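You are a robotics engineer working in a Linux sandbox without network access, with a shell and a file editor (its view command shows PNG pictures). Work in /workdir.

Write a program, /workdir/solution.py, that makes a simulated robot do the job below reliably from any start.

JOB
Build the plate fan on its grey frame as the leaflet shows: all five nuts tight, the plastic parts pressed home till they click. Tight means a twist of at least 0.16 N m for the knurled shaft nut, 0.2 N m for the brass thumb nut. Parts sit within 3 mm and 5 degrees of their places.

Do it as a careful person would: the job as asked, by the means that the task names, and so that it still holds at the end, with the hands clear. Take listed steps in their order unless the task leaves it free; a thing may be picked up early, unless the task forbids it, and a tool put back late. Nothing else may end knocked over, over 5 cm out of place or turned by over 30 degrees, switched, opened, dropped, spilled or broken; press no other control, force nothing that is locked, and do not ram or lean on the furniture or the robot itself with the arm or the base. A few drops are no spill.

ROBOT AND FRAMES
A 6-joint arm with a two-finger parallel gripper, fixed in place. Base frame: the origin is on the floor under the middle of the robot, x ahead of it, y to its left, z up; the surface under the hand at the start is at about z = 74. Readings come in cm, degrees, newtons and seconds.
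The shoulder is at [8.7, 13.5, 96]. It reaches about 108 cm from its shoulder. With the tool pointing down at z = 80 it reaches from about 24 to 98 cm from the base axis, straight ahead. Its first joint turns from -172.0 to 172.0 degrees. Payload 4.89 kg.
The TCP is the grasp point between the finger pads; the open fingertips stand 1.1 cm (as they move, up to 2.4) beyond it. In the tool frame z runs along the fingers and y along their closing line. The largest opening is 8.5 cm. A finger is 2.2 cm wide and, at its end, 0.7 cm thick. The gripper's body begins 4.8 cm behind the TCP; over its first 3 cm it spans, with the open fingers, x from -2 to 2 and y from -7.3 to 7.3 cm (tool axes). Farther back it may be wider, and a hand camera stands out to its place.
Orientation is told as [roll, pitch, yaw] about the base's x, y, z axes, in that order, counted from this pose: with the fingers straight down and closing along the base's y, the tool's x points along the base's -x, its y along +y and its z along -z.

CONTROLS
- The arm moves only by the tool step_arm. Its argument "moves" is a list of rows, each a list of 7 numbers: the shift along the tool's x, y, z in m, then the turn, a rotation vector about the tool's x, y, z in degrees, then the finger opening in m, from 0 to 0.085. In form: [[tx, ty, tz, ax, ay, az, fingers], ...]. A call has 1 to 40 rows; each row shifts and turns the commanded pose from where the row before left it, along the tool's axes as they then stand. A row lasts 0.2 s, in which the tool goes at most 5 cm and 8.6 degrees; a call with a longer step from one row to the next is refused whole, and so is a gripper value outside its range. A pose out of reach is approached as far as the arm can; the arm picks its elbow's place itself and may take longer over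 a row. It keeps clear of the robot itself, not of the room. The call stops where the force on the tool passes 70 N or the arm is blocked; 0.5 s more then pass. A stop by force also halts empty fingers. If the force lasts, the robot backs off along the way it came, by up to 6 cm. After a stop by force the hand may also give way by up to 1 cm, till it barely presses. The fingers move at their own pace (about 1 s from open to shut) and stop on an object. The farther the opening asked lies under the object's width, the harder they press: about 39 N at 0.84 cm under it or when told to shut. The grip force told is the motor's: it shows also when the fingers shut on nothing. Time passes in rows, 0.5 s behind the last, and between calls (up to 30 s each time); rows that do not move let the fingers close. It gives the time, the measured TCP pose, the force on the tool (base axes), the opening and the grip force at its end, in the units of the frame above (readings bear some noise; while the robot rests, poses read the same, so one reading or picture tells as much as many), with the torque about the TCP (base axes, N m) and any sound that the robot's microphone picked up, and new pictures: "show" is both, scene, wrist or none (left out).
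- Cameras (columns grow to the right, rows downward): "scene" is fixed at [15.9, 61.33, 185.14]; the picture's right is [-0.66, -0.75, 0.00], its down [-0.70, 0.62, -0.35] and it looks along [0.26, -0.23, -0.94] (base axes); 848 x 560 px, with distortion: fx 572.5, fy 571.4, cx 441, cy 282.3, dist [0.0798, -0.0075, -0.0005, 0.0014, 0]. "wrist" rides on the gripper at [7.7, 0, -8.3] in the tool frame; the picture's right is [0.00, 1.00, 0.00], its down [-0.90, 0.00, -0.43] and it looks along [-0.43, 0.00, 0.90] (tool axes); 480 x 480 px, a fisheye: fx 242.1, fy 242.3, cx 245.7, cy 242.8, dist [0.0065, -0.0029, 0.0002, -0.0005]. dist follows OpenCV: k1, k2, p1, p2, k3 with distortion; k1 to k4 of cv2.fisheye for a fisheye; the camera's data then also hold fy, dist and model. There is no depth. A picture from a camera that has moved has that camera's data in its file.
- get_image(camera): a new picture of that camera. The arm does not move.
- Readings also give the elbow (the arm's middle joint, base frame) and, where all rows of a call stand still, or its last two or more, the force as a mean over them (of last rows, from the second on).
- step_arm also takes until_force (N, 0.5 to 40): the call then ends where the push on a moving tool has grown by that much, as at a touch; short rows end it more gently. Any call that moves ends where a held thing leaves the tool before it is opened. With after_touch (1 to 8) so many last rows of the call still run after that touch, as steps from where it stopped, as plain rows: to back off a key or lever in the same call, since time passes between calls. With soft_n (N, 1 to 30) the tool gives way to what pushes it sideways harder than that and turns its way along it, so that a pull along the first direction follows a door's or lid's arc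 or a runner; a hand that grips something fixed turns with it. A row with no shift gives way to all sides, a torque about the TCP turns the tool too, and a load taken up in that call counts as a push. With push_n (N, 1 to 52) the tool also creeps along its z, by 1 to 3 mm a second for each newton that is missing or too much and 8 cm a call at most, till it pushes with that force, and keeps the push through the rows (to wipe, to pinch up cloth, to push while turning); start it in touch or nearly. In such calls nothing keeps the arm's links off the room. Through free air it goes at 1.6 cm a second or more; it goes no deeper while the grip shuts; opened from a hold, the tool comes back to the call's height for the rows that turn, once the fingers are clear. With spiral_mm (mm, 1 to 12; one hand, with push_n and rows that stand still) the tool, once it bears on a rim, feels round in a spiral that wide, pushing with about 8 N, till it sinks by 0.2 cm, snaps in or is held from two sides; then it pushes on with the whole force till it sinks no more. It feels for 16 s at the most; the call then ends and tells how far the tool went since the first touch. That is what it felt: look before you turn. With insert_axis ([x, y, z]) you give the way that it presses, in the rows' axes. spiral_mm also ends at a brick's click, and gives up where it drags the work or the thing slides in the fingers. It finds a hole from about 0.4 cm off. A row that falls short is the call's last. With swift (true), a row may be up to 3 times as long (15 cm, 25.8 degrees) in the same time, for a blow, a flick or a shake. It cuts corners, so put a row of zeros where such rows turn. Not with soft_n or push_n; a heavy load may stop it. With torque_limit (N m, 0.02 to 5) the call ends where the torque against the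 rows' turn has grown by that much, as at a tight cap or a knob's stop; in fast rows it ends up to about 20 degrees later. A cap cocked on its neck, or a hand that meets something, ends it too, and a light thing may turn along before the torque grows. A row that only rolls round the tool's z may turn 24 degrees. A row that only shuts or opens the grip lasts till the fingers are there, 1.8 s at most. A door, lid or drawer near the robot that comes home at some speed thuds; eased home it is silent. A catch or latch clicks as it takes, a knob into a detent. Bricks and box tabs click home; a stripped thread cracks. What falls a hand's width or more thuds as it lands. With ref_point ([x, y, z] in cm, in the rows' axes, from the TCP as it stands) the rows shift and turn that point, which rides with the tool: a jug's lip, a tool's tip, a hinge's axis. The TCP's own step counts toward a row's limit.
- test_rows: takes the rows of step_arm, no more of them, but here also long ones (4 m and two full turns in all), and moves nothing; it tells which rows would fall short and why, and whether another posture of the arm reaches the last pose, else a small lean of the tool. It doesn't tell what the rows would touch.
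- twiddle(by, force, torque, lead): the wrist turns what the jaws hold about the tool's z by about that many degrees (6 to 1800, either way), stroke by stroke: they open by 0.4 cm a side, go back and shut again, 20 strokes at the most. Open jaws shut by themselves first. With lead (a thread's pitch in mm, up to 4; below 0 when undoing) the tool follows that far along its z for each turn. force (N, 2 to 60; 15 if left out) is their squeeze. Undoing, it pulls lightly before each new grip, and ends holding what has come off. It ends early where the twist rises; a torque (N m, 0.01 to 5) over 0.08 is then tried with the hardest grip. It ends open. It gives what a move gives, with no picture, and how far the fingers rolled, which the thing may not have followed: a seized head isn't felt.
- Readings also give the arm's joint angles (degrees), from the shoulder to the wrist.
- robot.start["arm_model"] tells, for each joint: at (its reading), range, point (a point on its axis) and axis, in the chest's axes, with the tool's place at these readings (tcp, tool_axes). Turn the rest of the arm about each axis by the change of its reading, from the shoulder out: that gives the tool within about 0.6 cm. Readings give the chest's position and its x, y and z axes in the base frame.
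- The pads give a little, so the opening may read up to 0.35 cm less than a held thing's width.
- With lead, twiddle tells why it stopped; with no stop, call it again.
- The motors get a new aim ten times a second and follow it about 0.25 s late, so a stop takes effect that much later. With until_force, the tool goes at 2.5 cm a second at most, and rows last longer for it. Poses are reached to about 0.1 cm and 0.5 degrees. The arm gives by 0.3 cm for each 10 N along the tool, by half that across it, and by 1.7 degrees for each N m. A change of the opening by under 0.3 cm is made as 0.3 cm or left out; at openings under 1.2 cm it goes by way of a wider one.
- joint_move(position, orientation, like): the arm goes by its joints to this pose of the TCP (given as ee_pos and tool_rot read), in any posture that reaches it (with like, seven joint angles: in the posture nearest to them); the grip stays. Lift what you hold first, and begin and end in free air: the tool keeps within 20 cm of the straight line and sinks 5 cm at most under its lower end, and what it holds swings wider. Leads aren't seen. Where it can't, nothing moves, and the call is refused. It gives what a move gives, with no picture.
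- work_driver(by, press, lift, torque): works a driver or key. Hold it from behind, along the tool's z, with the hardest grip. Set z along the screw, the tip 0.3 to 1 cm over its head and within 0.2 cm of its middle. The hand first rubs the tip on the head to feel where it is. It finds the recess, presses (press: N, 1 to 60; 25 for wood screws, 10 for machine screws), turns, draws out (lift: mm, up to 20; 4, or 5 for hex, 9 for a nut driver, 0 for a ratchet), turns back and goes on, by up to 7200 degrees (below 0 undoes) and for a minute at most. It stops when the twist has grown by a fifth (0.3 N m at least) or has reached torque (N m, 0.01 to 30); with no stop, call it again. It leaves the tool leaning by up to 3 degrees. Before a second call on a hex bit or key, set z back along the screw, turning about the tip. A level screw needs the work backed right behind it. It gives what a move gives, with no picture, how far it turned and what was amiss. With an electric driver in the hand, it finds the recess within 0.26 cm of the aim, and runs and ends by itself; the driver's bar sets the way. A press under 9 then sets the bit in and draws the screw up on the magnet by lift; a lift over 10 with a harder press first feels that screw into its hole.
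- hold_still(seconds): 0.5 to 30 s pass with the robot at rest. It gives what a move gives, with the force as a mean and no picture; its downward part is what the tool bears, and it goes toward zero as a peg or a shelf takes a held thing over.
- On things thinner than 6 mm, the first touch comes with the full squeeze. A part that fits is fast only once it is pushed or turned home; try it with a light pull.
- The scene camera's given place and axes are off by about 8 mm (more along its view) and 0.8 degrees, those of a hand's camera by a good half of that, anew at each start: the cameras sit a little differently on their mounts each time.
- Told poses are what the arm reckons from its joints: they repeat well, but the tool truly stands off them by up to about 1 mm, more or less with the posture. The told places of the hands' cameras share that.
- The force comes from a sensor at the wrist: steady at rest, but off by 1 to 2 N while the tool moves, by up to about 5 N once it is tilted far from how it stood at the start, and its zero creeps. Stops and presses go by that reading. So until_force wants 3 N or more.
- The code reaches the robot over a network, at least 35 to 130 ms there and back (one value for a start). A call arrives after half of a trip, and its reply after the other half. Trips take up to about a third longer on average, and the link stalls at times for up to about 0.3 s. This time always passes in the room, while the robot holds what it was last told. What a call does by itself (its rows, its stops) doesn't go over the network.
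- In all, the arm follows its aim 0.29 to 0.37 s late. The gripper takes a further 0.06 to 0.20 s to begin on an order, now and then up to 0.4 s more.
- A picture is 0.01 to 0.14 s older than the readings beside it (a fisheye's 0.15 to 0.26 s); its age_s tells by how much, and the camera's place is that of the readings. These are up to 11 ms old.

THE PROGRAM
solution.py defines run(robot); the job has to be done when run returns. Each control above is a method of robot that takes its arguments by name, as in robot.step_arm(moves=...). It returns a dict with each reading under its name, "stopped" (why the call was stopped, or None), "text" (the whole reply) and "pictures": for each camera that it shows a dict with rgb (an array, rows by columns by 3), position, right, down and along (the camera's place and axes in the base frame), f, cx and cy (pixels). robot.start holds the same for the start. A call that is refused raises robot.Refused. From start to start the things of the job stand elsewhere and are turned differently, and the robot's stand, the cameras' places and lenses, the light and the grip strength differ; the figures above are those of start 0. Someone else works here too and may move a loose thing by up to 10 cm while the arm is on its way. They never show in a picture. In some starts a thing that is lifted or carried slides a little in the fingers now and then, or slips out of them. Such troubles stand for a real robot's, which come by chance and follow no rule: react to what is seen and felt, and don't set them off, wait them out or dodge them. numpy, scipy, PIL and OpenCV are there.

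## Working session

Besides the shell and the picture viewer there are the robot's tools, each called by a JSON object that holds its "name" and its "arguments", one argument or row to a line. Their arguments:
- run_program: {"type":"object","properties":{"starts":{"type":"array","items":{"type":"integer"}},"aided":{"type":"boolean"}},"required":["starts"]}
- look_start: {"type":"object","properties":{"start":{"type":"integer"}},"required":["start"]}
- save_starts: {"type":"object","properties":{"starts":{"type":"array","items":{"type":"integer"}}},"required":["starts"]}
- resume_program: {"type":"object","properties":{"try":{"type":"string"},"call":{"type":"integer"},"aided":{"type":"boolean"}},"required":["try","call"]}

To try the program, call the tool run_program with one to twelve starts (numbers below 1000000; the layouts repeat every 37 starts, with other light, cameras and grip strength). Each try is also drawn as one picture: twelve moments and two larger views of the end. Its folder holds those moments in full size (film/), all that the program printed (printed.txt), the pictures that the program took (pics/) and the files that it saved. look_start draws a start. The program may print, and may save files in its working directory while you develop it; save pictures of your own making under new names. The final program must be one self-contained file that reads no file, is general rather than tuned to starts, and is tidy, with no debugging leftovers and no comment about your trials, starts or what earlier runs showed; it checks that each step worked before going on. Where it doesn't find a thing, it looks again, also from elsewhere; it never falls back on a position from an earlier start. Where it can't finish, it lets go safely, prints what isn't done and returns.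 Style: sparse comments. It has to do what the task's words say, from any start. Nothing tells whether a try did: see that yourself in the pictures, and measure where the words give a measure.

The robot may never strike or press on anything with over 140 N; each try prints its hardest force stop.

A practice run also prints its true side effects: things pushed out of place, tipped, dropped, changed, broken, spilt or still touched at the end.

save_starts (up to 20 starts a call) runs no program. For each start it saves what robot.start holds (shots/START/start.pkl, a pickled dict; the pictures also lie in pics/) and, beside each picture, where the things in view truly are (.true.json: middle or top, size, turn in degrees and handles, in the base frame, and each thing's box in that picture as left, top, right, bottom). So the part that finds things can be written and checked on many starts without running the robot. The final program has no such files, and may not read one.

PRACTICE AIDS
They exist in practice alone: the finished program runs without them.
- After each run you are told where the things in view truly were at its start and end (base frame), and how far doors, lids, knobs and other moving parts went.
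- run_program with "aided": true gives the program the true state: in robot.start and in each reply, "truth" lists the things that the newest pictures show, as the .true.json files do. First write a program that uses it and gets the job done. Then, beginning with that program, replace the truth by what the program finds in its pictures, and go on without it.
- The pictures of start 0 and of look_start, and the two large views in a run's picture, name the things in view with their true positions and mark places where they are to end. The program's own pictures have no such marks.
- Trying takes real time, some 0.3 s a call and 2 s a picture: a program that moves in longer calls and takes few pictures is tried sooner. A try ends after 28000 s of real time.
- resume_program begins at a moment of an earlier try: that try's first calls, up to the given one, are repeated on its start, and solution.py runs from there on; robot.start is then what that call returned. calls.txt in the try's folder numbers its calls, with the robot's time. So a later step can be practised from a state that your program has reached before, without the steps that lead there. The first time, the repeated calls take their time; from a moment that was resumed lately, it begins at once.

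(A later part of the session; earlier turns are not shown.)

```bash
cd /workdir/dev; cat src/a_head.py src/a_models.py src/b_arm.py
```

```text
"""Builds the plate fan on its frame. Lengths in cm, angles in degrees, heights over the bench."""
from dataclasses import dataclass

import cv2
import numpy as np
from scipy.ndimage import binary_fill_holes, distance_transform_edt, label
from scipy.optimize import least_squares, minimize
from scipy.spatial.transform import Rotation

BENCH = 74.0
SAFE = 13.0           # the frame and the parts all stand lower than this
DOWN = np.diag([-1.0, 1.0, -1.0])
UP = np.array([0.0, 0.0, 1.0])


class Failed(Exception):
    pass


def spin(yaw):
    return Rotation.from_euler("z", yaw, degrees=True).as_matrix()


def attitude(yaw, tilt=0.0):
    """Tool axes; a positive tilt swings the fingers toward the camera's side."""
    return spin(yaw) @ Rotation.from_euler("y", tilt, degrees=True).as_matrix() @ DOWN


def heading(angle):
    return np.array([np.cos(np.radians(angle)), np.sin(np.radians(angle))])


def bearing_of(v):
    return np.degrees(np.arctan2(v[1], v[0]))


def wrap(angle, period=360.0):
    return (angle + period / 2) % period - period / 2


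def at(xy, height):
    return np.array([xy[0], xy[1], BENCH + height])


def apart(a, b):
    return float(np.hypot(a[0] - b[0], a[1] - b[1]))


def placed(points, pose):
    """Points given in a thing's own axes, for the thing standing at pose (x, y, yaw)."""
    return np.asarray(points, float) @ spin(pose[2]).T + at(pose, 0)


def tip_length(gap):
    """How far the fingertips stand beyond the TCP."""
    return np.sqrt(5.75 ** 2 - (gap / 2 - 0.55) ** 2) - 3.33


MAT = (60, 112, 78)
STEEL, WHITE, BLACK, BRASS, BLUE = (140, 140, 140), (220, 215, 205), (14, 14, 14), (165, 125, 42), (45, 72, 130)
SHADE = (20, 36, 26)
PALE, WARM, COOL, DARK = (1.0, -0.3, 0.3), (1.0, 0.0, -0.5), (-0.3, -0.3, 1.0), (0.3, -1.0, 0.0)


@dataclass(frozen=True)
class Kind:
    name: str
    top: float        # height of the face that the camera measures
    face: tuple       # (half size, colour) from the outside in; a half size is a radius or (along, across)
    rims: tuple       # half sizes of the face's outer and inner edge
    tint: tuple       # colour direction in which the face differs from what lies round it
    width: float      # between the fingers
    tips: float       # height of the fingertips when they hold it
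    bulk: float       # radius of all of it
    dome: float = 0.0     # how far it rises over that face
    upright: object = None    # for a part that has tumbled, its kind when it stands

    @property
    def square(self):
        return isinstance(self.rims[0], tuple)

    @property
    def height(self):
        return self.top + self.dome

    @property
    def size(self):
        return (*(2 * half for half in (self.rims[0] if self.square else (self.bulk, self.bulk))), self.height)

    def sides(self):
        """The hand's turns against the part at which it can be held, each with the width there."""
        if self.square:
            return [(turn, 2 * self.rims[0][turn % 180 == 0]) for turn in (0, 90, 180, 270)]
        return [(turn, self.width) for turn in range(0, 360, 10)]

    @property
    def period(self):
        """The turn after which it fits again; 0 for a round part."""
        return 180 if self.square else 90 if self is GUARD else 0


STATOR = Kind("stator", 2.38, ((2.5, (190, 180, 170)), (2.3, (130, 72, 38)), (1.52, WHITE), (1.0, SHADE)),
              (1.52, 1.0), (0.0, 0.5, 0.5), 5.1, 1.0, 2.6)
BEARING = Kind("bearing", 0.98, ((1.6, STEEL), (1.35, (58, 55, 57)), (0.88, STEEL), (0.6, SHADE)),
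               (1.58, 0.62), PALE, 3.2, 0.2, 1.6)
SPACER = Kind("spacer", 1.13, ((0.93, BRASS), (0.62, SHADE)), (0.92, 0.62), WARM, 1.85, 0.25, 1.0)
ROTOR = Kind("rotor", 5.68, ((2.55, STEEL), (1.17, BLACK)), (2.1, 1.17), PALE, 4.15, 3.5, 3.1)
NUT = Kind("shaft nut", 1.5, ((1.35, STEEL), (0.39, BLACK)), (1.35, 0.39), PALE, 2.7, 0.3, 1.4)
IMPELLER = Kind("impeller", 3.2, ((6.2, (62, 88, 122)), (2.58, BLUE), (2.12, (20, 36, 40))),
                (2.58, 2.12), COOL, 5.15, 2.5, 7.5)
CAP = Kind("nose cap", 1.3, ((2.6, WHITE),), (2.61,), PALE, 5.2, 0.3, 2.6, dome=0.7)
CAPACITOR = Kind("capacitor", 2.52, (((1.8, 1.0), (52, 49, 50)),), ((1.8, 1.0),), DARK, 2.0, 1.0, 2.1)
BLOCK = Kind("terminal block", 2.19, (((1.5, 0.9), (200, 112, 50)), ((1.2, 0.25), (170, 140, 120))),
             ((1.5, 0.89),), WARM, 1.8, 0.9, 1.8)
COVER = Kind("cover", 3.85, (((2.7, 3.9), STEEL), ((1.5, 0.7), (190, 160, 40))), ((2.7, 3.9),), PALE, 5.4, 1.9, 4.8)
SLEEVE = Kind("sleeve", 3.56, ((0.8, STEEL), (0.32, BLACK)), (0.79, 0.32), PALE, 1.6, 1.5, 0.8)
GUARD = Kind("guard", 5.0, ((5.5, (34, 58, 42)), (2.1, (22, 22, 22)), (1.3, STEEL)), (1.3,), (0.4, 0.3, 0.3), 3.6, 4.05, 12.2)
THUMB = Kind("thumb nut", 1.5, ((1.2, BRASS), (0.3, BLACK)), (1.2, 0.3), WARM, 2.4, 0.3, 1.2)
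SPINDLE = Kind("shaft", 7.8, (), (0.6,), PALE, 1.2, 4.2, 0.6)

# The frame's own axes: the origin under the shaft, x toward the terminal box.
SHAFT, BOX = (0.0, 0.0), (13.0, 0.0)
STUDS = ((8.0, 8.0), (-8.0, -8.0), (8.0, -8.0), (-8.0, 8.0))


@dataclass(frozen=True)
class Step:
    kind: Kind
    place: tuple
    clear: float          # heights of the part's foot: just over what it goes onto,
    snug: float           # where the close fit begins,
    rest: float           # where it comes to rest,
    home: float           # and when it is pressed or screwed home
    pressed: bool = False
    pitch: float = 0.0    # mm
    twist: float = 0.0    # N m


LEAFLET = (
    Step(STATOR, SHAFT, 7.8, 3.2, 0.6, 0.6),
    Step(BEARING, SHAFT, 7.8, 6.4, 3.2, 3.2),
    Step(SPACER, SHAFT, 7.8, 6.4, 4.2, 4.2),
    Step(BEARING, SHAFT, 7.8, 6.4, 5.4, 5.4),
    Step(ROTOR, SHAFT, 7.8, 4.2, 0.95, 0.95),
    Step(NUT, SHAFT, 7.8, 7.8, 7.2, 6.45, pitch=1.25, twist=0.21),
    Step(IMPELLER, SHAFT, 8.0, 6.7, 3.65, 3.45, pressed=True),
    Step(CAP, SHAFT, 8.0, 8.0, 6.87, 6.7, pressed=True),
    Step(BLOCK, (13.0, -1.8), 1.5, 1.5, 1.0, 0.85, pressed=True),
    Step(CAPACITOR, (13.0, 1.8), 3.2, 1.5, 1.0, 0.85, pressed=True),
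    Step(COVER, BOX, 3.6, 3.6, 0.55, 0.42, pressed=True),
    *(Step(SLEEVE, stud, 11.0, 11.0, 5.6, 5.6) for stud in STUDS),
    Step(GUARD, SHAFT, 7.8, 7.8, 6.0, 6.0),
    *(Step(THUMB, stud, 11.0, 11.0, 10.2, 9.55, pitch=1.0, twist=0.26) for stud in STUDS))


def rim(half, height, side, tint, centre=(0.0, 0.0), hole=False):
    """Edge points of a round or square face: x, y, z, outward normal, height of the side below, tint."""
    if isinstance(half, tuple):
        runs = []
        for k, (nx, ny) in enumerate(((1, 0), (0, 1), (-1, 0), (0, -1))):
            out, run = half[k % 2], half[1 - k % 2]
            t = np.linspace(0.25 - run, run - 0.25, int(4 * run) + 5)
            runs.append(np.c_[nx * out - ny * t, ny * out + nx * t, 0 * t + nx, 0 * t + ny])
        xy, normal = np.hsplit(np.vstack(runs), 2)
    else:
        normal = heading(np.linspace(0, 360, int(12 * half) + 20, endpoint=False)).T
        xy = half * normal
    ones = np.ones((len(xy), 1))
    return np.hstack([xy + centre, height * ones, -normal if hole else normal, 0 * ones, side * ones, ones * tint])


def part_rims(kind):
    edges = [rim(half, kind.top, kind.top, kind.tint, hole=i > 0) for i, half in enumerate(kind.rims)]
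    if kind is ROTOR:
        return edges[1]
    if kind is GUARD:
        lugs = np.vstack([rim(0.86, 3.55, 0.0, DARK, stud) for stud in STUDS])
        edges.append(lugs[np.hypot(lugs[:, 0], lugs[:, 1]) > 10.8])
    return np.vstack(edges)


def frame_rims():
    plate, tab = rim((10.0, 10.0), 0.4, 0.4, PALE), rim((3.1, 4.46), 0.35, 0.35, PALE, (13.1, 0.0))
    hub = rim(3.13, 0.55, 0.55, PALE)
    spokes = np.vstack([rim(half, 0.55, 0.55, PALE) for half in ((7.2, 0.52), (0.52, 7.2))])
    return np.vstack([
        rim(8.35, 5.5, 5.0, PALE), rim(7.75, 5.5, 5.5, PALE, hole=True),
        plate[(np.abs(plate[:, :2]).min(1) < 9) & ((plate[:, 0] < 9.9) | (np.abs(plate[:, 1]) > 5))],
        tab[tab[:, 0] > 10.3], hub[np.abs(hub[:, :2]).min(1) > 0.8],
        spokes[(np.abs(spokes[:, :2]).max(1) > 3.4) & (np.abs(spokes[:, :2]).max(1) < 7.1)],
        rim((2.4, 3.6), 0.7, 0.3, (-0.4, -0.3, -0.3), BOX),
        *(rim(0.89, 5.5, 5.0, PALE, stud) for stud in STUDS)])


def frame_relief(x, y, fitted=()):
    """Height of the frame, with the parts of the fitted steps, at points in the frame's axes."""
    r = np.hypot(x, y)
    corner = np.hypot(np.abs(x) - 8, np.abs(y) - 8)
    rib = (np.abs(np.abs(x) - np.abs(y)) < 0.45) & (r > 8) & (r < 11)
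    solids = [((np.maximum(np.abs(x), np.abs(y)) < 10) & (r > 7.75), 0.4),
              ((np.abs(x - 13.1) < 3.1) & (np.abs(y) < 4.45), 0.35),
              ((np.abs(x - 13) < 2.4) & (np.abs(y) < 3.6), 0.7),
              ((r < 3.13) | ((np.minimum(np.abs(x), np.abs(y)) < 0.5) & (r < 8)), 0.55),
              ((np.abs(r - 8.05) < 0.3) | (corner < 0.9) | rib, 5.5),
              (r < 1.0, 3.2), (r < 0.6, 7.8), (corner < 0.35, 11.0)]
    for step in fitted:
        solids += part_solids(step.kind, x - step.place[0], y - step.place[1], step.home)
    return np.max([mask * height for mask, height in solids], axis=0)


def beyond_frame(points):
    """How far points in the frame's axes lie outside its plate."""
    x, y = points[..., 0], np.abs(points[..., 1])
    return np.minimum(np.maximum(np.abs(x), y) - 10, np.maximum(np.abs(x - 13.1) - 3.1, y - 4.5))


def part_solids(kind, x, y, foot=0.0):
    r = np.hypot(x, y)
    if kind.square:
        return [((np.abs(x) < kind.rims[0][0]) & (np.abs(y) < kind.rims[0][1]), foot + kind.top)]
    if kind is GUARD:
        lugs = (np.abs(np.abs(x) - np.abs(y)) < 1.6) & (r < 12.5)
        return [(lugs | (r < 8.7), foot + 3.7), (r < 1.7, foot + 5.0)]
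    if kind in (ROTOR, IMPELLER):
        skirt = 0.55 if kind is IMPELLER and foot else 2.55    # things sink this deep between the fitted blades
        return [(r < kind.bulk, foot + skirt), (r < kind.width / 2, foot + kind.top)]
    return [(r < kind.bulk, foot + kind.height)]


def hand_boxes(gap):
    """The hand as boxes (low corner, high corner) in the tool's axes; the finger parts come first."""
    tip, inner = tip_length(gap), gap / 2
    fingers = [((-1.1, inner, tip - 1.8), (1.1, inner + 0.85, tip)),
               ((-1.4, inner, tip - 3.8), (1.4, inner + 1.5, tip - 1.8)),
               ((-2.0, inner - 0.2, tip - 5.8), (2.0, inner + 1.4, tip - 3.8)),
               ((-1.4, inner, tip - 5.8), (1.4, inner + 3.1, tip - 3.8)),
               ((-2.0, min(inner - 0.6, 1.0), -9.0), (2.0, max(inner + 3.1, 6.5), tip - 5.8))]
    mirrored = [((a[0], -b[1], a[2]), (b[0], -a[1], b[2])) for a, b in fingers]
    return np.array(fingers + mirrored + [((-2.0, -4.0, -8.0), (2.0, 4.0, -4.8)), ((-3.8, -4.3, -15.0), (3.8, 4.3, -7.8)),
                                          ((3.0, -2.6, -13.0), (10.2, 2.6, -7.0)), ((-6.5, -6.5, -32.0), (6.5, 6.5, -15.0))])


def hand_points(gap):
    grid = np.indices((4, 4, 4)).reshape(3, -1).T / 3
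    return np.array([low + grid * (high - low) for low, high in hand_boxes(gap)])


def local(points, pose):
    """Points of the room in the axes of a thing that stands at pose."""
    return (points - at(pose, 0)) @ spin(pose[2])


def lattice(centre, half, step):
    """A square of points on the bench: rows along x, columns along y."""
    ticks = np.arange(-int(half / step), int(half / step) + 1) * step
    x, y = np.meshgrid(ticks + centre[0], ticks + centre[1], indexing="ij")
    return np.dstack([x, y, 0 * x + BENCH])


class Arm:
    """The arm's readings, and its aim: the commanded pose, from which rows are counted."""
    UPPER_AND_FORE, WRIST, HAND, SIDE = 81.7, 10.0, 24.2, 13.3

    def __init__(self, robot):
        self.robot = robot
        self.axis = np.add(robot.start["chest position"], robot.start["arm_model"]["point"][0])
        self.grip = min(robot.start["finger_gap"], 8.5)
        self.aim, self.aim_rot = np.zeros(3), np.eye(3)
        self.heard = ""
        self.take(robot.start)

    def take(self, reply):
        self.reply = reply
        self.heard += str(reply.get("heard", ""))
        self.pos = np.array(reply["ee_pos"], float)
        self.rot = Rotation.from_euler("xyz", reply["tool_rot"], degrees=True).as_matrix() @ DOWN
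        self.gap = reply["finger_gap"]
        joints = reply["joint angles"]
        rough = joints[0] - joints[-1]
        self.yaw = rough + wrap(reply["tool_rot"][2] - rough)
        self.tilt = reply["tool_rot"][1]
        if np.linalg.norm(self.pos - self.aim) > 0.2:
            self.aim = self.pos
        if np.degrees(Rotation.from_matrix(self.rot.T @ self.aim_rot).magnitude()) > 0.45:
            self.aim_rot = self.rot
        return reply

    @property
    def height(self):
        return self.pos[2] - BENCH

    def outward(self, xy):
        """The first joint's angle with the tool over xy."""
        v = np.moveaxis(np.asarray(xy)[..., :2] - self.axis[:2], -1, 0)
        return bearing_of(v) - np.degrees(np.arcsin(np.minimum(1.0, self.SIDE / np.hypot(*v))))

    def wrist(self, pos, yaw, tilt):
        """Where the forearm ends at this pose: how far out from the shoulder and how far above it."""
        fingers = attitude(yaw, tilt)[:, 2]
        flange = pos - self.HAND * fingers
        cos, sin = heading(self.outward(flange))
        x, y, z = np.moveaxis(flange - self.axis, -1, 0)
        lean = np.arctan2(fingers[0] * cos + fingers[1] * sin, -fingers[2])
        return x * cos + y * sin - self.WRIST * np.cos(lean), z - self.WRIST * np.sin(lean)

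    def slack(self, pos, yaw=0.0, tilt=0.0):
        """How much farther the arm could stretch at this pose."""
        return self.UPPER_AND_FORE - np.hypot(*self.wrist(pos, yaw, tilt))

    def drawn_in(self, pos, yaw, tilt, spare):
        """The place, drawn toward the first joint until the arm reaches it."""
        away = np.r_[heading(bearing_of(pos - self.axis)), 0.0]
        for _ in range(6):
            pos = pos - away * max(spare - self.slack(pos, yaw, tilt), 0.0)
        return pos

    def roll(self, xy, yaw):
        """The last joint's angle at this place and yaw."""
        return wrap(self.outward(xy) - yaw)

    def rows(self, poses):
        rows = []
        for (last, last_rot), (pos, rot) in zip([(self.aim, self.aim_rot), *poses], poses):
            turn = Rotation.from_matrix(last_rot.T @ rot).as_rotvec(degrees=True)
            rows.append([float(v) for v in (*(last_rot.T @ (pos - last) / 100), *turn, self.grip / 100)])
        return rows

    def run(self, poses, **options):
        """Through these poses; False if something stopped it."""
        for i in range(0, len(poses), 40):
            reply = self.robot.step_arm(moves=self.rows(poses[i:i + 40]), **options)
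            self.aim, self.aim_rot = poses[i:i + 40][-1]
            if self.take(reply)["stopped"]:
                return False
        return True

    def reaches(self, pos, yaw, tilt):
        """Whether the hand can come down to this pose from above."""
        way = self.line(pos + SAFE * UP, yaw, tilt)
        way = way[::-(len(way) // 38 + 1)][::-1] + [(pos, attitude(yaw, tilt))]
        return "would fall short" not in self.robot.test_rows(moves=self.rows(way))

    def line(self, pos, yaw, tilt):
        """Poses along a line that is straight where the arm reaches, with the last joint turning evenly."""
        yaw = self.outward(pos) - self.roll(pos, yaw)
        spare = min(self.slack(pos, yaw, tilt), self.slack(self.aim, self.yaw, self.tilt), 1.0)
        count = 1
        while True:
            t = np.linspace(0, 1, count + 1)
            places = self.aim + t[:, None] * (pos - self.aim)
            swing = self.outward(places)
            yaws = swing + (1 - t) * (self.yaw - swing[0]) + t * (yaw - swing[-1])
            tilts = self.tilt + t * (tilt - self.tilt)
            for i in range(1, count):
                places[i] = self.drawn_in(places[i], yaws[i], tilts[i], spare)
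            if np.linalg.norm(np.diff(places, axis=0), axis=1).max() < 3.5 and np.hypot(np.diff(yaws), np.diff(tilts)).max() < 7:
                return [(places[i], attitude(yaws[i], tilts[i])) for i in range(1, count + 1)]
            count += 1 + count // 8

    def move(self, pos, yaw, tilt=0.0, exact=False):
        """Through free air. It lands from a little above, which takes the arm out of its dead band."""
        rot, goal = attitude(yaw, tilt), pos
        for _ in range(5):
            if not self.run(self.line(goal + 0.6 * UP, yaw, tilt) + [(goal + 0.3 * UP, rot), (goal, rot), (goal, rot)]):
                return False
            miss = (pos - self.pos) * (1, 1, 0.4)
            if np.linalg.norm(miss) < (0.035 if exact else 0.3) and self.aim_rot is rot:
                break
            goal = goal + 0.6 * (pos - self.pos) if self.aim is goal else pos
        return np.linalg.norm(miss) < 0.3

    def shift(self, by, step, **options):
        goal, count = self.aim + by, int(np.linalg.norm(by) / step) + 1
        way = [(place, self.aim_rot) for place in np.linspace(self.aim, goal, count + 1)[1:]]
        return self.run(way, **options) and np.linalg.norm(self.pos - goal) < 0.4

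    def rise(self, by, step, **options):
        return self.shift(by * UP, step, **options)

    def stay(self, rows=1, **options):
        return self.run([(self.aim, self.aim_rot)] * rows, **options)

    def fingers(self, gap):
        self.grip = float(np.clip(gap, 0.0, 8.5))
        self.stay()
```

```bash
cd /workdir/dev; cat src/c_view.py
```

```text
class View:
    """One picture. A hand camera's place is the TCP plus a lever, its axes the told ones turned by a twist."""

    def __init__(self, picture, arm=None, mount=None):
        self.picture = picture
        self.told = np.array([picture["right"], picture["down"], picture["along"]], float)
        self.axes, self.pos = self.told, np.array(picture["position"], float)
        rgb = picture["rgb"].astype(np.float32)
        self.usable = np.ones(rgb.shape[:2], np.uint8)
        if arm is not None:
            self.tcp, self.tool = arm.pos, arm.rot
            self.remount(mount)
            self.mask_hand(arm.gap)
        soft = cv2.blur(rgb, (5, 5))
        green = (soft[..., 1] > 1.3 * soft[..., 0]) & (soft[..., 1] > 1.12 * soft[..., 2]) & (soft[..., 1] > 45)
        mat = np.median(soft[green], axis=0) if green.mean() > 0.02 else MAT
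        self.rgb = rgb * np.float32(np.divide(MAT, mat))

    def remount(self, mount):
        self.pos = self.tcp + mount[:3] @ self.told
        self.axes = Rotation.from_rotvec(mount[3:6], degrees=True).as_matrix().T @ self.told

    def mask_hand(self, gap):
        rows, cols = np.indices(self.usable.shape)
        self.usable[np.hypot(cols - self.picture["cx"], rows - self.picture["cy"]) > 1.05 * self.picture["f"]] = 0
        for box in hand_points(gap)[:-2]:
            self.usable[self.region(self.tcp + box @ self.tool.T)] = 0
        self.usable = cv2.erode(self.usable, np.ones((5, 5), np.uint8))

    def region(self, points, margin=0):
        """The pixels that a convex thing with these points covers."""
        mask = np.zeros_like(self.usable)
        cv2.fillConvexPoly(mask, cv2.convexHull(self.project(points).round().astype(np.int32)), 1)
        return cv2.dilate(mask, np.ones((2 * margin + 1,) * 2, np.uint8)) > 0

    def outlines(self):
        soft = cv2.GaussianBlur(np.sqrt(np.maximum(self.rgb, 0) + 4), (0, 0), 0.9)
        return np.tanh(np.sqrt((cv2.Sobel(soft, -1, 1, 0) ** 2 + cv2.Sobel(soft, -1, 0, 1) ** 2).sum(2)) / 6)

    def project(self, points):
        p, k = self.picture, self.picture["dist"]
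        x, y, z = np.moveaxis((np.asarray(points) - self.pos) @ self.axes.T, -1, 0)
        if p["model"] == "fisheye":
            r = np.hypot(x, y) + 1e-9
            t = np.arctan2(r, z)
            scale = t * np.polyval([*k[3::-1], 1.0], np.minimum(t * t, 3.0)) / r
            u, v = x * scale, y * scale
        else:
            a, b = np.clip([x, y] / np.maximum(z, 1e-3), -1.5, 1.5)
            r2 = a * a + b * b
            scale = np.polyval([k[4], k[1], k[0], 1.0], r2)
            u = a * scale + 2 * k[2] * a * b + k[3] * (r2 + 2 * a * a)
            v = b * scale + 2 * k[3] * a * b + k[2] * (r2 + 2 * b * b)
        return np.stack([p["f"] * u + p["cx"], p["fy"] * v + p["cy"]], -1)

    def sample(self, pixels):
        """Colours at a 2-D array of pixels, and which of them show the room."""
        pixels = pixels.astype(np.float32)
        return (cv2.remap(self.rgb, pixels, None, cv2.INTER_CUBIC, borderMode=cv2.BORDER_REPLICATE),
                cv2.remap(self.usable, pixels, None, cv2.INTER_NEAREST) > 0)

    def plan(self, centre, half, height, step):
        """The picture as a map of a level plane: rows along x, columns along y."""
        points = lattice(centre, half, step) + height * UP
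        return (points[..., 0], points[..., 1], *self.sample(self.project(points)))


def disc(radius):
    return cv2.getStructuringElement(cv2.MORPH_ELLIPSE, (2 * radius + 1,) * 2)


def shades(rgb):
    """Colour as its difference from the bench mat: two hues and, weighted lightly, the brightness."""
    def features(c):
        c = np.maximum(np.asarray(c, np.float32), 0)
        total = c.sum(-1) + 45
        return np.stack([(c[..., 0] - c[..., 1]) / total, (c[..., 2] - c[..., 1]) / total, 0.2 * np.log(total)], -1)
    return features(rgb) - features(MAT)


def foreign(rgb):
    """0 on the mat, even in shadow, up to 1 on anything that is not green."""
    rgb = np.maximum(rgb, 0)
    green = (rgb[..., 1] - np.maximum(rgb[..., 0], 0.8 * rgb[..., 2] + 0.2 * rgb[..., 0])) / (rgb[..., 1] + 12)
    return np.clip((0.24 - green) / 0.16, 0, 1)


def find_edges(view, points, normals, rims, reach):
    """For each model point the nearby pixel with the strongest step of its tint, and the way across the edge."""
    pixels = view.project(points)
    along = view.project(points + 0.01 * np.cross(normals, UP)) - pixels
    along /= np.linalg.norm(along, axis=1, keepdims=True)
    across = along[:, ::-1] * (1, -1)
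    across *= np.sign(((view.project(points + 0.01 * normals) - pixels) * across).sum(1))[:, None]
    steps = np.arange(-reach - 1, reach + 1.01, 0.25)
    grid = pixels[:, None, None] + steps[:, None, None] * across[:, None, None] + np.array([[-1], [0], [1]]) * along[:, None, None]
    rgb, seen = view.sample(grid.reshape(len(points), -1, 2))
    level = (rgb * rims[:, None, 7:]).sum(2).reshape(len(points), -1, 3).mean(2)
    drop = level[:, :-6] - level[:, 6:]
    best = drop.argmax(1)
    inner = np.clip(best, 1, drop.shape[1] - 2)
    before, peak, after = (drop[np.arange(len(points)), inner + i] for i in (-1, 0, 1))
    shift = steps[inner + 3] + 0.125 * (before - after) / np.minimum(before - 2 * peak + after, -1e-6)
    # A low side that faces the camera would blur into the edge above it.
    side = ((view.project(points - rims[:, 6:7] * UP) - pixels) * across).sum(1)
    expected = seen.all(1) & ((side < 0.5) | (side > 3.5))
    return pixels + shift[:, None] * across, across, expected, expected & (best == inner) & (peak > 5)


def edge_errors(view, points, edges):
    pixels, across, _, found = edges
    return ((view.project(points[found]) - pixels[found]) * across[found]).sum(1)


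def fit_rims(view, rims, pose, reaches=(5, 3, 2, 1.5), free=(0, 1, 2), hidden=None):
    """Refines pose (x, y, yaw, rise) on the picture's edges; also gives the share and number of edge points met."""
    pose, free = np.array([*pose, 0.0][:4], float), list(free)
    shown = rims if hidden is None else rims[~hidden(view, placed(rims[:, :3], pose), pose)]

    def points(change):
        moved = pose.copy()
        moved[free] += change
        return placed(shown[:, :3], moved) + moved[3] * UP

    for reach in reaches:
        edges = find_edges(view, points(0), shown[:, 3:6] @ spin(pose[2]).T, shown, reach)
        if edges[3].sum() < 10:
            return pose, 0.0, 0
        fit = least_squares(lambda c: np.r_[edge_errors(view, points(c), edges), 0.1 * c], np.zeros(len(free)),
                            loss="cauchy", f_scale=0.25 * reach)
        pose[free] += fit.x
    met = int((np.abs(edge_errors(view, points(0), edges)) < 0.7).sum())
    return pose, met / edges[2].sum(), met


def match(view, kind, centre, half, step):
    """Places (likeness, x, y, yaw) where the picture shows the kind's top face with mat round it, the best first."""
    outer = kind.face[0][0]
    margin = 2.6 if kind is IMPELLER else 1.5
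    size = int(((np.hypot(*outer) if kind.square else outer) + margin) / step) + 1
    x, y, rgb, seen = view.plan(centre, half + size * step, kind.top, step)
    image = shades(rgb) * seen[..., None]
    energy, mat = (image ** 2).sum(2), (1 - foreign(rgb)) * seen
    u, v = np.indices((2 * size + 1,) * 2) * step - size * step
    blur = max(0.5, np.linalg.norm(view.pos - at(centre, kind.top)) / view.picture["f"] / step)
    best, turn = np.zeros(x.shape, np.float32), np.zeros(x.shape)
    for yaw in np.arange(0, 180, 80 * step) if kind.square else (0.0,):
        c, s = heading(yaw)

        def beyond(extent):
            if kind.square:
                return np.maximum(np.abs(c * u + s * v) - extent[0], np.abs(c * v - s * u) - extent[1])
            return np.hypot(u, v) - extent

        face = np.zeros((*u.shape, 3), np.float32) + np.float32(MAT)
        for extent, colour in kind.face:
            face += np.clip(0.5 - beyond(extent) / step, 0, 1)[..., None] * (colour - face)
        window = np.float32(beyond(outer) < (0.0 if kind in (GUARD, IMPELLER) else 0.8))
        model = shades(cv2.GaussianBlur(face, (0, 0), blur)) * window[..., None]
        common = sum(cv2.filter2D(image[..., i], -1, model[..., i]) for i in range(3))
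        likeness = 2 * common / (cv2.filter2D(energy, -1, window) + (model ** 2).sum())
        if kind is not GUARD:
            around = np.float32(np.abs(beyond(outer) - margin + 0.5) < 0.5)
            likeness *= np.minimum(cv2.filter2D(mat, -1, around / around.sum()) / 0.62, 1)
        turn[likeness > best] = yaw
        best = np.maximum(best, likeness)
    peaks = (best > 0.6) & (best == cv2.dilate(best, np.ones((size, size), np.uint8))) & seen
    peaks &= np.hypot(x - centre[0], y - centre[1]) <= half
    return sorted(zip(best[peaks].tolist(), x[peaks], y[peaks], turn[peaks]), reverse=True)


def search_frame(view, centre, half, step, openings=0.7):
    """The frame's likeliest pose near centre: solid where its plate and ring are, mat in its openings and round it."""
    size = int(18 / step)
    u, v = np.indices((2 * size + 1,) * 2) * step - size * step
    layers = []
    for height in (0.4, 5.5):
        x, y, rgb, seen = view.plan(centre, half + size * step, height, step)
        layers.append(np.float32((2 * foreign(rgb) - 1) * seen))
    ring = np.float32(np.abs(np.hypot(u, v) - 8.05) < 0.35)
    ring_score = cv2.filter2D(layers[1], -1, ring / ring.sum())
    best = (-1.0, None)
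    for yaw in range(0, 360, 4):
        c, s = heading(yaw)
        a, b = c * u + s * v, c * v - s * u
        solid = frame_relief(a, b) > 0
        near = cv2.dilate(np.uint8(solid), np.ones((int(4 / step),) * 2, np.uint8)) > 0
        middle = np.hypot(u, v) < 7.0
        model = sum(sign * mask / mask.sum() for sign, mask in (
            (1, solid & ~middle), (-1, near & ~solid & ~middle), (openings, solid & middle), (-openings, ~solid & middle)))
        score = (cv2.filter2D(layers[0], -1, np.float32(model)) + 0.6 * ring_score) / (2.6 + 2 * openings)
        score[np.hypot(x - centre[0], y - centre[1]) > half] = -1
        i = np.unravel_index(score.argmax(), score.shape)
        best = max(best, (float(score[i]), (x[i], y[i], yaw)), key=lambda item: item[0])
    return best


def behind_frame(fitted):
    """A test for points that the frame or its fitted parts hide from a view; the guard is seen through."""
    solid = [step for step in fitted if step.kind is not GUARD]

    def hidden(view, points, pose):
        rays = view.pos - points
        rises = np.r_[np.arange(0.45, 6, 0.2), np.arange(6, 11, 0.4)]
        samples = points[:, None] + rises[:, None] * (rays / rays[:, 2:])[:, None]
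        x, y, z = np.moveaxis(local(samples, pose), -1, 0)
        return (frame_relief(x, y, solid) > z).any(1)
    return hidden


def calibrate(views, poses, mount):
    """The hand camera's mount and the frame's pose, from views of the bare frame with its pose in each."""
    rims, hidden = frame_rims(), behind_frame(())
    shown = [rims[~hidden(view, placed(rims[:, :3], pose), pose)] for view, pose in zip(views, poses)]
    state = np.r_[mount, poses[0][:3]]

    def errors(state):
        for view in views:
            view.remount(state)
        return np.concatenate([edge_errors(view, placed(r[:, :3], state[6:]), e) for view, r, e in zip(views, shown, edges)]
                              + [state[:6] - mount])

    for scale, reach in ((3.0, 2.0), (0.5, 3.0), (0.4, 2.0), (0.35, 1.5)):
        edges = [find_edges(view, placed(r[:, :3], pose) + pose[3] * UP, r[:, 3:6] @ spin(pose[2]).T, r, reach)
                 for view, r, pose in zip(views, shown, poses)]
        state = least_squares(errors, state, loss="cauchy", f_scale=scale).x
        met = (np.abs(errors(state)) < 0.7).sum() / sum(e[2].sum() for e in edges)
        poses = [(*state[6:], 0.0)] * len(views)
    return state[:6], state[6:], met


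def guard_turn(view, centre):
    """The guard's yaw, from the four arms that stand out of its rim."""
    yaws = np.arange(0.0, 90.0, 0.5)
    angles = (yaws[:, None] + (45, 135, 225, 315)).ravel()
    spots = np.multiply.outer(np.linspace(9.0, 10.7, 6), np.c_[heading(angles).T, 0 * angles]) + at(centre, 3.55)
    rgb, seen = view.sample(view.project(spots))
    dark = ((foreign(rgb) - 0.3) * seen).reshape(6, -1, 4).sum((0, 2))
    return yaws[np.convolve(np.r_[dark[-4:], dark, dark[:4]], np.ones(9), "valid").argmax()]


def fit_part(view, kind, pose, reaches=(3, 2, 1.5)):
    pose, share, _ = fit_rims(view, part_rims(kind), pose, reaches, (0, 1, 2) if kind.period else (0, 1))
    return pose[:3], share


@dataclass(eq=False)
class Find:
    kind: Kind
    pose: tuple
    likeness: float
    rival: float = 0.0    # by how much another kind fits that place better

    @property
    def rank(self):
        return self.likeness - 2 * self.rival

    @property
    def sure(self):
        return self.likeness > 0.72 and not self.rival


def identify(view, kinds, centre, half, step):
    finds = [Find(kind, (x, y, guard_turn(view, (x, y)) if kind is GUARD else yaw), likeness)
             for kind in kinds for likeness, x, y, yaw in match(view, kind, centre, half, step)]
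    for find in finds:
        find.rival = max(other.likeness - find.likeness for other in finds
                         if apart(other.pose, find.pose) < min(max(other.kind.bulk, find.kind.bulk), 8.5))
    return [find for find in finds if find.rank > 0.55]


def outlined(kind, blob):
    """A tumbled part as a box round the blob's points, its width along the axis about which it is to be rolled."""
    centre, (length, width), yaw = cv2.minAreaRect(np.float32(blob))
    if (length > width) != (kind is SLEEVE or max(length, width) > 7):
        length, width, yaw = width, length, yaw + 90
    height = np.clip(np.prod(kind.size) / (length * width + 1e-3), min(kind.size), max(kind.size))
    shape = Kind(kind.name, height, (), ((length / 2, width / 2),), kind.tint, width, max(0.15, height / 2 - 1.45),
                 np.hypot(length, width) / 2, dome=max(kind.size) - height, upright=kind)
    return Find(shape, (*centre, yaw), 0.5)


def as_lying(kind, blob, eye):
    """The blob's points, moved along their rays to the height at which its size best fits one of the kind's sides."""
    drops = eye[2] - BENCH - np.multiply(kind.size, 1.0 if kind.square else 0.6)
    blobs = [np.float32(eye + (blob - eye) * drop / (eye[2] - blob[0, 2]))[:, :2] for drop in drops]
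    misfits = [np.abs(np.sort(cv2.minAreaRect(blobs[i])[1]) - np.sort(np.delete(kind.size, i))).sum() for i in range(3)]
    return blobs[np.argmin(misfits)]


def strays(view, kind, centre, half, covered):
    """Things on the mat, outside the covered pixels, that by size and colour could be a part of this kind, however it lies."""
    points = lattice(centre, half + kind.bulk, 0.08) + np.mean(kind.size) / 2 * UP
    pixels = view.project(points).astype(np.float32)
    rgb, seen = view.sample(pixels)
    rgb = cv2.blur(rgb, (3, 3))
    things = np.uint8((foreign(rgb) > 0.4) & (cv2.remap(covered, pixels, None, cv2.INTER_NEAREST) == 0) | ~seen)
    count, labels = cv2.connectedComponents(cv2.morphologyEx(things, cv2.MORPH_OPEN, np.ones((3, 3), np.uint8)))
    cut_off = set(np.r_[labels[0], labels[-1], labels[:, 0], labels[:, -1], labels[~seen]])
    least, middle, most = sorted(kind.size)
    finds = []
    for blob in (labels == i for i in range(1, count) if i not in cut_off):
        red, green, blue = rgb[blob].mean(0)
        coloured = (red > 1.7 * blue) == (kind.tint is WARM) and (red + green > 80 or kind is CAPACITOR)
        if coloured and blob.sum() * 0.08 ** 2 > 0.4 * least * middle:
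            find = outlined(kind, as_lying(kind, points[blob], view.pos))
            short, long = sorted(find.kind.size[:2])
            if 0.75 * least < short < 1.35 * middle + 0.3 and 0.75 * middle < long < 1.35 * most + 0.3 and find.kind.width < 8:
                finds.append(find)
    return finds


def marked(view, kind, pose):
    """How strongly anything pale, such as a screw or a tag, stands out on a square part's top."""
    x, y, rgb, _ = view.plan(pose, kind.bulk, kind.top, 0.05)
    inside = (np.abs(local(np.dstack([x, y, x]), pose)[..., :2]) < np.subtract(kind.rims[0], 0.35)).all(2)
    blue = cv2.blur(rgb[..., 2], (4, 4))[inside]
    return (blue.max() - np.median(blue)) / (np.median(blue) + 30)


def arrivals(before, after):
    """Where the later of two maps shows a thing, not blue and not a mere shadow, that the earlier does not."""
    before, after = (cv2.GaussianBlur(np.maximum(rgb, 0), (0, 0), 1) + 10 for rgb in (before, after))
    thing = (foreign(after - 10) > 0.4) & (after[..., 2] < 1.3 * after[..., 0] + 5)
    gain = np.log(after / before)
    level = gain.mean(2)
    changed = np.linalg.norm(np.sqrt(after) - np.sqrt(before), axis=2) > 1.0
    unshaded = (np.ptp(gain, axis=2) > 0.2) | (level > 0.15) | (np.hypot(*np.gradient(level)) > 0.035)
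    both = np.ones(thing.shape, np.uint8)
    for mask, hole in ((changed, 12), (unshaded, 30)):
        mask = cv2.morphologyEx(np.uint8(mask & thing), cv2.MORPH_CLOSE, disc(2))
        both &= binary_fill_holes(mask) & (distance_transform_edt(1 - mask) < hole)
    return cv2.morphologyEx(both, cv2.MORPH_OPEN, disc(2))


def carve(before, after, points, levels, relief):
    """The space over these points of the frame that two or more views show newly filled, and none empty."""
    flat = lattice((3.0, 0.0), 33, 0.12) - BENCH * UP
    filled, empty = np.zeros((2, len(levels), *relief.shape), int)
    for pair in zip(before, after):
        (old, seen_old), (new, seen_new) = (view.sample(view.project(placed(flat, frame))) for view, frame in pair)
        layers = np.dstack([seen_old & seen_new, arrivals(old, new)])
        eye = local(pair[1][0].pos, pair[1][1])
        for k, level in reversed(list(enumerate(levels))):
            cells = np.float32(eye + (points - eye) * eye[2] / (eye[2] - level) - flat[0, 0])[..., 1::-1] / 0.12
            seen, arrived = np.moveaxis(cv2.remap(layers, cells, None, cv2.INTER_NEAREST), 2, 0)
            filled[k] += seen & arrived
            empty[k] += seen > arrived
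            for hidden in (np.floor(cells[relief >= level]) + corner for corner in np.ndindex(2, 2)):
                layers[(*np.clip(hidden, 0, len(flat) - 1).astype(int).T[::-1], 0)] = 0
    return (filled >= 2) & (empty == 0) & (levels[:, None, None] > relief + 0.1)


def find_fallen(kind, before, after, fitted, loose):
    """Points in the frame's axes of the level section through a part that has fallen into, onto or against it."""
    points, levels = lattice((3.0, 0.0), 22, 0.2) - BENCH * UP, np.arange(0.3, 12.5, 0.2)
    relief = frame_relief(points[..., 0], points[..., 1], [step for step in fitted if step.kind is not GUARD])
    space, beyond = carve(before, after, points, levels, relief), beyond_frame(points)
    for find in loose:
        space &= (beyond < 0) | (np.linalg.norm(placed(points, after[0][1]) - at(find.pose, 0), axis=2) > find.kind.bulk + 0.5)
    pieces = label(space)[0]
    depth = 0.2 * distance_transform_edt(np.pad(space, ((0, 1), (0, 0), (0, 0))))[:-1]
    depth *= pieces == pieces.flat[(depth * (beyond < 2.5)).argmax()]
    if depth.max() < 0.3 * min(kind.size) or np.count_nonzero(depth) * 0.2 ** 3 < 0.4 * np.prod(kind.size):
        return None
    k, i, j = np.argwhere(depth > 0.8 * depth.max()).mean(0).round().astype(int)
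    section = points[cv2.morphologyEx(np.uint8(depth[k] > 0), cv2.MORPH_OPEN, disc(int(1.25 * min(kind.size)))) > 0]
    section = section[np.linalg.norm(section - points[i, j], axis=1) < 0.55 * np.linalg.norm(kind.size)]
    return section + levels[k] * UP if len(section) > 12 and beyond[i, j] < max(2.5, kind.bulk) else None


def hub_votes(kind, views):
    """For points of the room, how well all views agree that they are on the inner or the outer circle of the hub's top."""
    marks = []
    for view, _ in views:
        rgb = cv2.GaussianBlur(view.rgb, (0, 0), 0.7)
        if kind is GUARD:
            level = np.clip(np.log((rgb.mean(2) + 1) / 75), -0.5, 0.6)
            grey = np.clip(0.9 - 2.5 * np.ptp(rgb, axis=2) / (rgb.mean(2) + 20), -0.3, 0.5)
            mark = np.dstack([grey + level, grey - level])
        else:
            blue = cv2.dilate(np.uint8(rgb[..., 2] > 1.15 * rgb[..., 1] + 4), disc(2))
            mark = np.dstack([view.outlines() * blue] * 2)
        marks.append(np.float32((mark - 0.5) * view.usable[..., None]))
    return lambda points: sum(cv2.remap(mark, np.float32(view.project(points)), None, cv2.INTER_LINEAR)
                              for (view, _), mark in zip(views, marks))


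def find_hub(kind, before, after):
    """The middle of the hub's top and the axis of an impeller or guard that has come to lean on the frame."""
    level = np.multiply.outer((1.1, 1.5) if kind is GUARD else (2.12, 2.58), [(*heading(a), 0.0) for a in range(0, 360, 15)])

    def axes(lean):
        return Rotation.from_rotvec([*lean, 0.0]).as_matrix().T

    def misfit(state, votes):
        return -np.trace(votes(state[:3] + level @ axes(state[3:])).mean(1)) / 2

    votes, frame = hub_votes(kind, after), after[0][1]
    grid = lattice(frame, 26, 0.25)
    space = np.moveaxis([votes(grid + height * UP) for height in np.arange(0, 17, 0.25)], (0, 3), (3, 0)).copy()
    starts = []
    for lean in (0.2 * np.subtract(cell, 4) for cell in np.ndindex(9, 9) if apart(cell, (4, 4)) < 4.3):
        score = sum(layer[11 + i:i - 12, 11 + j:j - 12, 11 + k:k - 12:2] for layer, circle in zip(space, level @ axes(lean))
                    for i, j, k in np.round(circle / 0.25).astype(int))
        i, j, k = np.unravel_index(score.argmax(), score.shape)
        starts.append((score.max(), [*grid[i + 11, j + 11] + (2 * k + 11) * 0.25 * UP, *lean]))
    fits = [minimize(misfit, start, (votes,), "Nelder-Mead", options={"initial_simplex": start + 0.2 * np.eye(6, 5)})
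            for _, start in sorted(starts)[-6:]]
    best = min(fits, key=lambda fit: fit.fun)
    if best.fun > min(misfit(best.x, hub_votes(kind, before)), 0.0) - 0.6 or beyond_frame(local(best.x[:3], frame)) > kind.bulk:
        return None
    return best.x[:3], axes(best.x[3:])[2]


class Ground:
    """Where a view shows the mat, and the bench: the mat with the things that lie on it."""
    STEP = 0.3

    def __init__(self, view, centre, half):
        x, y, rgb, seen = view.plan(centre, half, 0.0, self.STEP)
        self.eye, self.corner = view.pos, np.array([x[0, 0], y[0, 0]])
        self.mat = (foreign(cv2.blur(rgb, (2, 2))) < 0.5) & seen
        self.bench = binary_fill_holes(self.mat)

    def islands(self):
        _, _, stats, middles = cv2.connectedComponentsWithStats(np.uint8(self.bench & ~self.mat))
        area = stats[1:, cv2.CC_STAT_AREA] * self.STEP ** 2
        return list(self.corner + self.STEP * middles[1:, ::-1][(area > 0.9) & (area < 400)])

    def behind(self, layer, points):
        """Whether the layer (mat or bench) is seen through each point, so that nothing else stands there."""
        drop = np.maximum(self.eye[2] - points[..., 2:], 1e-3)
        feet = self.eye[:2] + (points[..., :2] - self.eye[:2]) * (self.eye[2] - BENCH) / drop
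        cells = np.clip((feet - self.corner) / self.STEP + 1.5, 0, len(layer) + 1).astype(int)
        return np.pad(layer, 1)[cells[..., 0], cells[..., 1]]


@dataclass
class Grasp:
    pos: np.ndarray
    yaw: float
    tilt: float
    width: float
    play: float = 1.6
    cost: float = 0.0

    @classmethod
    def over(cls, xy, tips, yaw, tilt, width, **more):
        """With the fingertips' lowest edge at this height."""
        fingers = attitude(yaw, tilt)[:, 2]
        middle = at(xy, tips + 1.1 * abs(heading(tilt)[1])) + fingers * (1, 1, 0)
        return cls(middle - tip_length(width) * fingers, yaw, tilt, width, **more)

    @property
    def pose(self):
        return self.pos, self.yaw, self.tilt

    @property
    def gap(self):
        return min(8.5, self.width + self.play)


def pinches(section, tips):
    """Grasps across the section of a fallen part; the narrow way, upright and in the middle is best."""
    grasps = []
    for yaw in range(0, 360, 10):
        turned = section @ spin(yaw)
        middle, width = (turned.min(0) + turned.max(0)) / 2, np.ptp(turned[:, 1]) + 0.1
        grasps += [Grasp.over(spin(yaw) @ (middle + (shift, 0, 0)), tips, yaw, tilt, width, play=1.0,
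                              cost=25 * width + tilt ** 2 / 10 + 25 * abs(shift))
                   for tilt in (0, 10, -10, 22, -22) for shift in (0, 0.4, -0.4, 0.8, -0.8) if width < 7.7]
    return grasps


def hub_grasps(kind, top, axis):
    """Grasps that lean as the hub does."""
    grasps = []
    for yaw in range(0, 360, 5):
        tilt, askew = np.degrees(np.arcsin((axis @ spin(yaw))[:2]))
        if abs(askew) < 6:
            pos = top + (kind.tips - kind.top + tip_length(kind.width)) * axis
            grasps.append(Grasp(pos, yaw, tilt, kind.width, play=2.0, cost=5 * abs(askew)))
    return grasps


class Hold:
    """A part in the fingers, and how it looked there when they had shut."""

    def __init__(self, kind, pose, grasp, arm, view):
        self.kind, self.source, self.grasp, self.gap = kind, pose, grasp, arm.gap
        self.foot = arm.rot.T @ (at(pose, 0) - arm.pos) * (1, 0, 1)
        turn = pose[2] - arm.yaw
        self.turn = 90 * round(turn / 90) if kind.square else turn if kind is GUARD else 0.0
        faces = [rim(kind.rims[0] if kind.square else kind.width / 2, kind.top, 0.0, PALE)[:, :3]]
        if kind is GUARD:
            lug = min(STUDS, key=lambda stud: apart(placed([*stud, 0.0], pose), view.pos))
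            faces.append(rim(0.86, 3.55, 0.0, PALE, lug)[:, :3])
        self.marks = [np.nonzero(view.region(placed(face, pose), 3) & (view.usable > 0)) for face in faces]
        self.looks = view.outlines()
        body = rim(kind.rims[0] if kind.square else 2.1 if kind is GUARD else kind.bulk, 0.0, 0.0, PALE)[:, :3]
        self.hides = view.region(placed(np.vstack([body, body + kind.height * UP]), pose), 6)

    def slide(self, view):
        """By how many pixels it has slid in the fingers; infinite if it no longer looks the same."""
        outlines, slides = view.outlines(), []
        shifts = np.indices((49, 13)).reshape(2, -1).T - (24, 6)
        for rows, cols in self.marks:
            alike = [np.corrcoef(self.looks[rows, cols], outlines[rows + down, cols + right])[0, 1] for down, right in shifts]
            slides.append(np.abs(shifts[np.argmax(alike)]).max() if max(alike) > 0.42 else np.inf)
        return max(slides)
```

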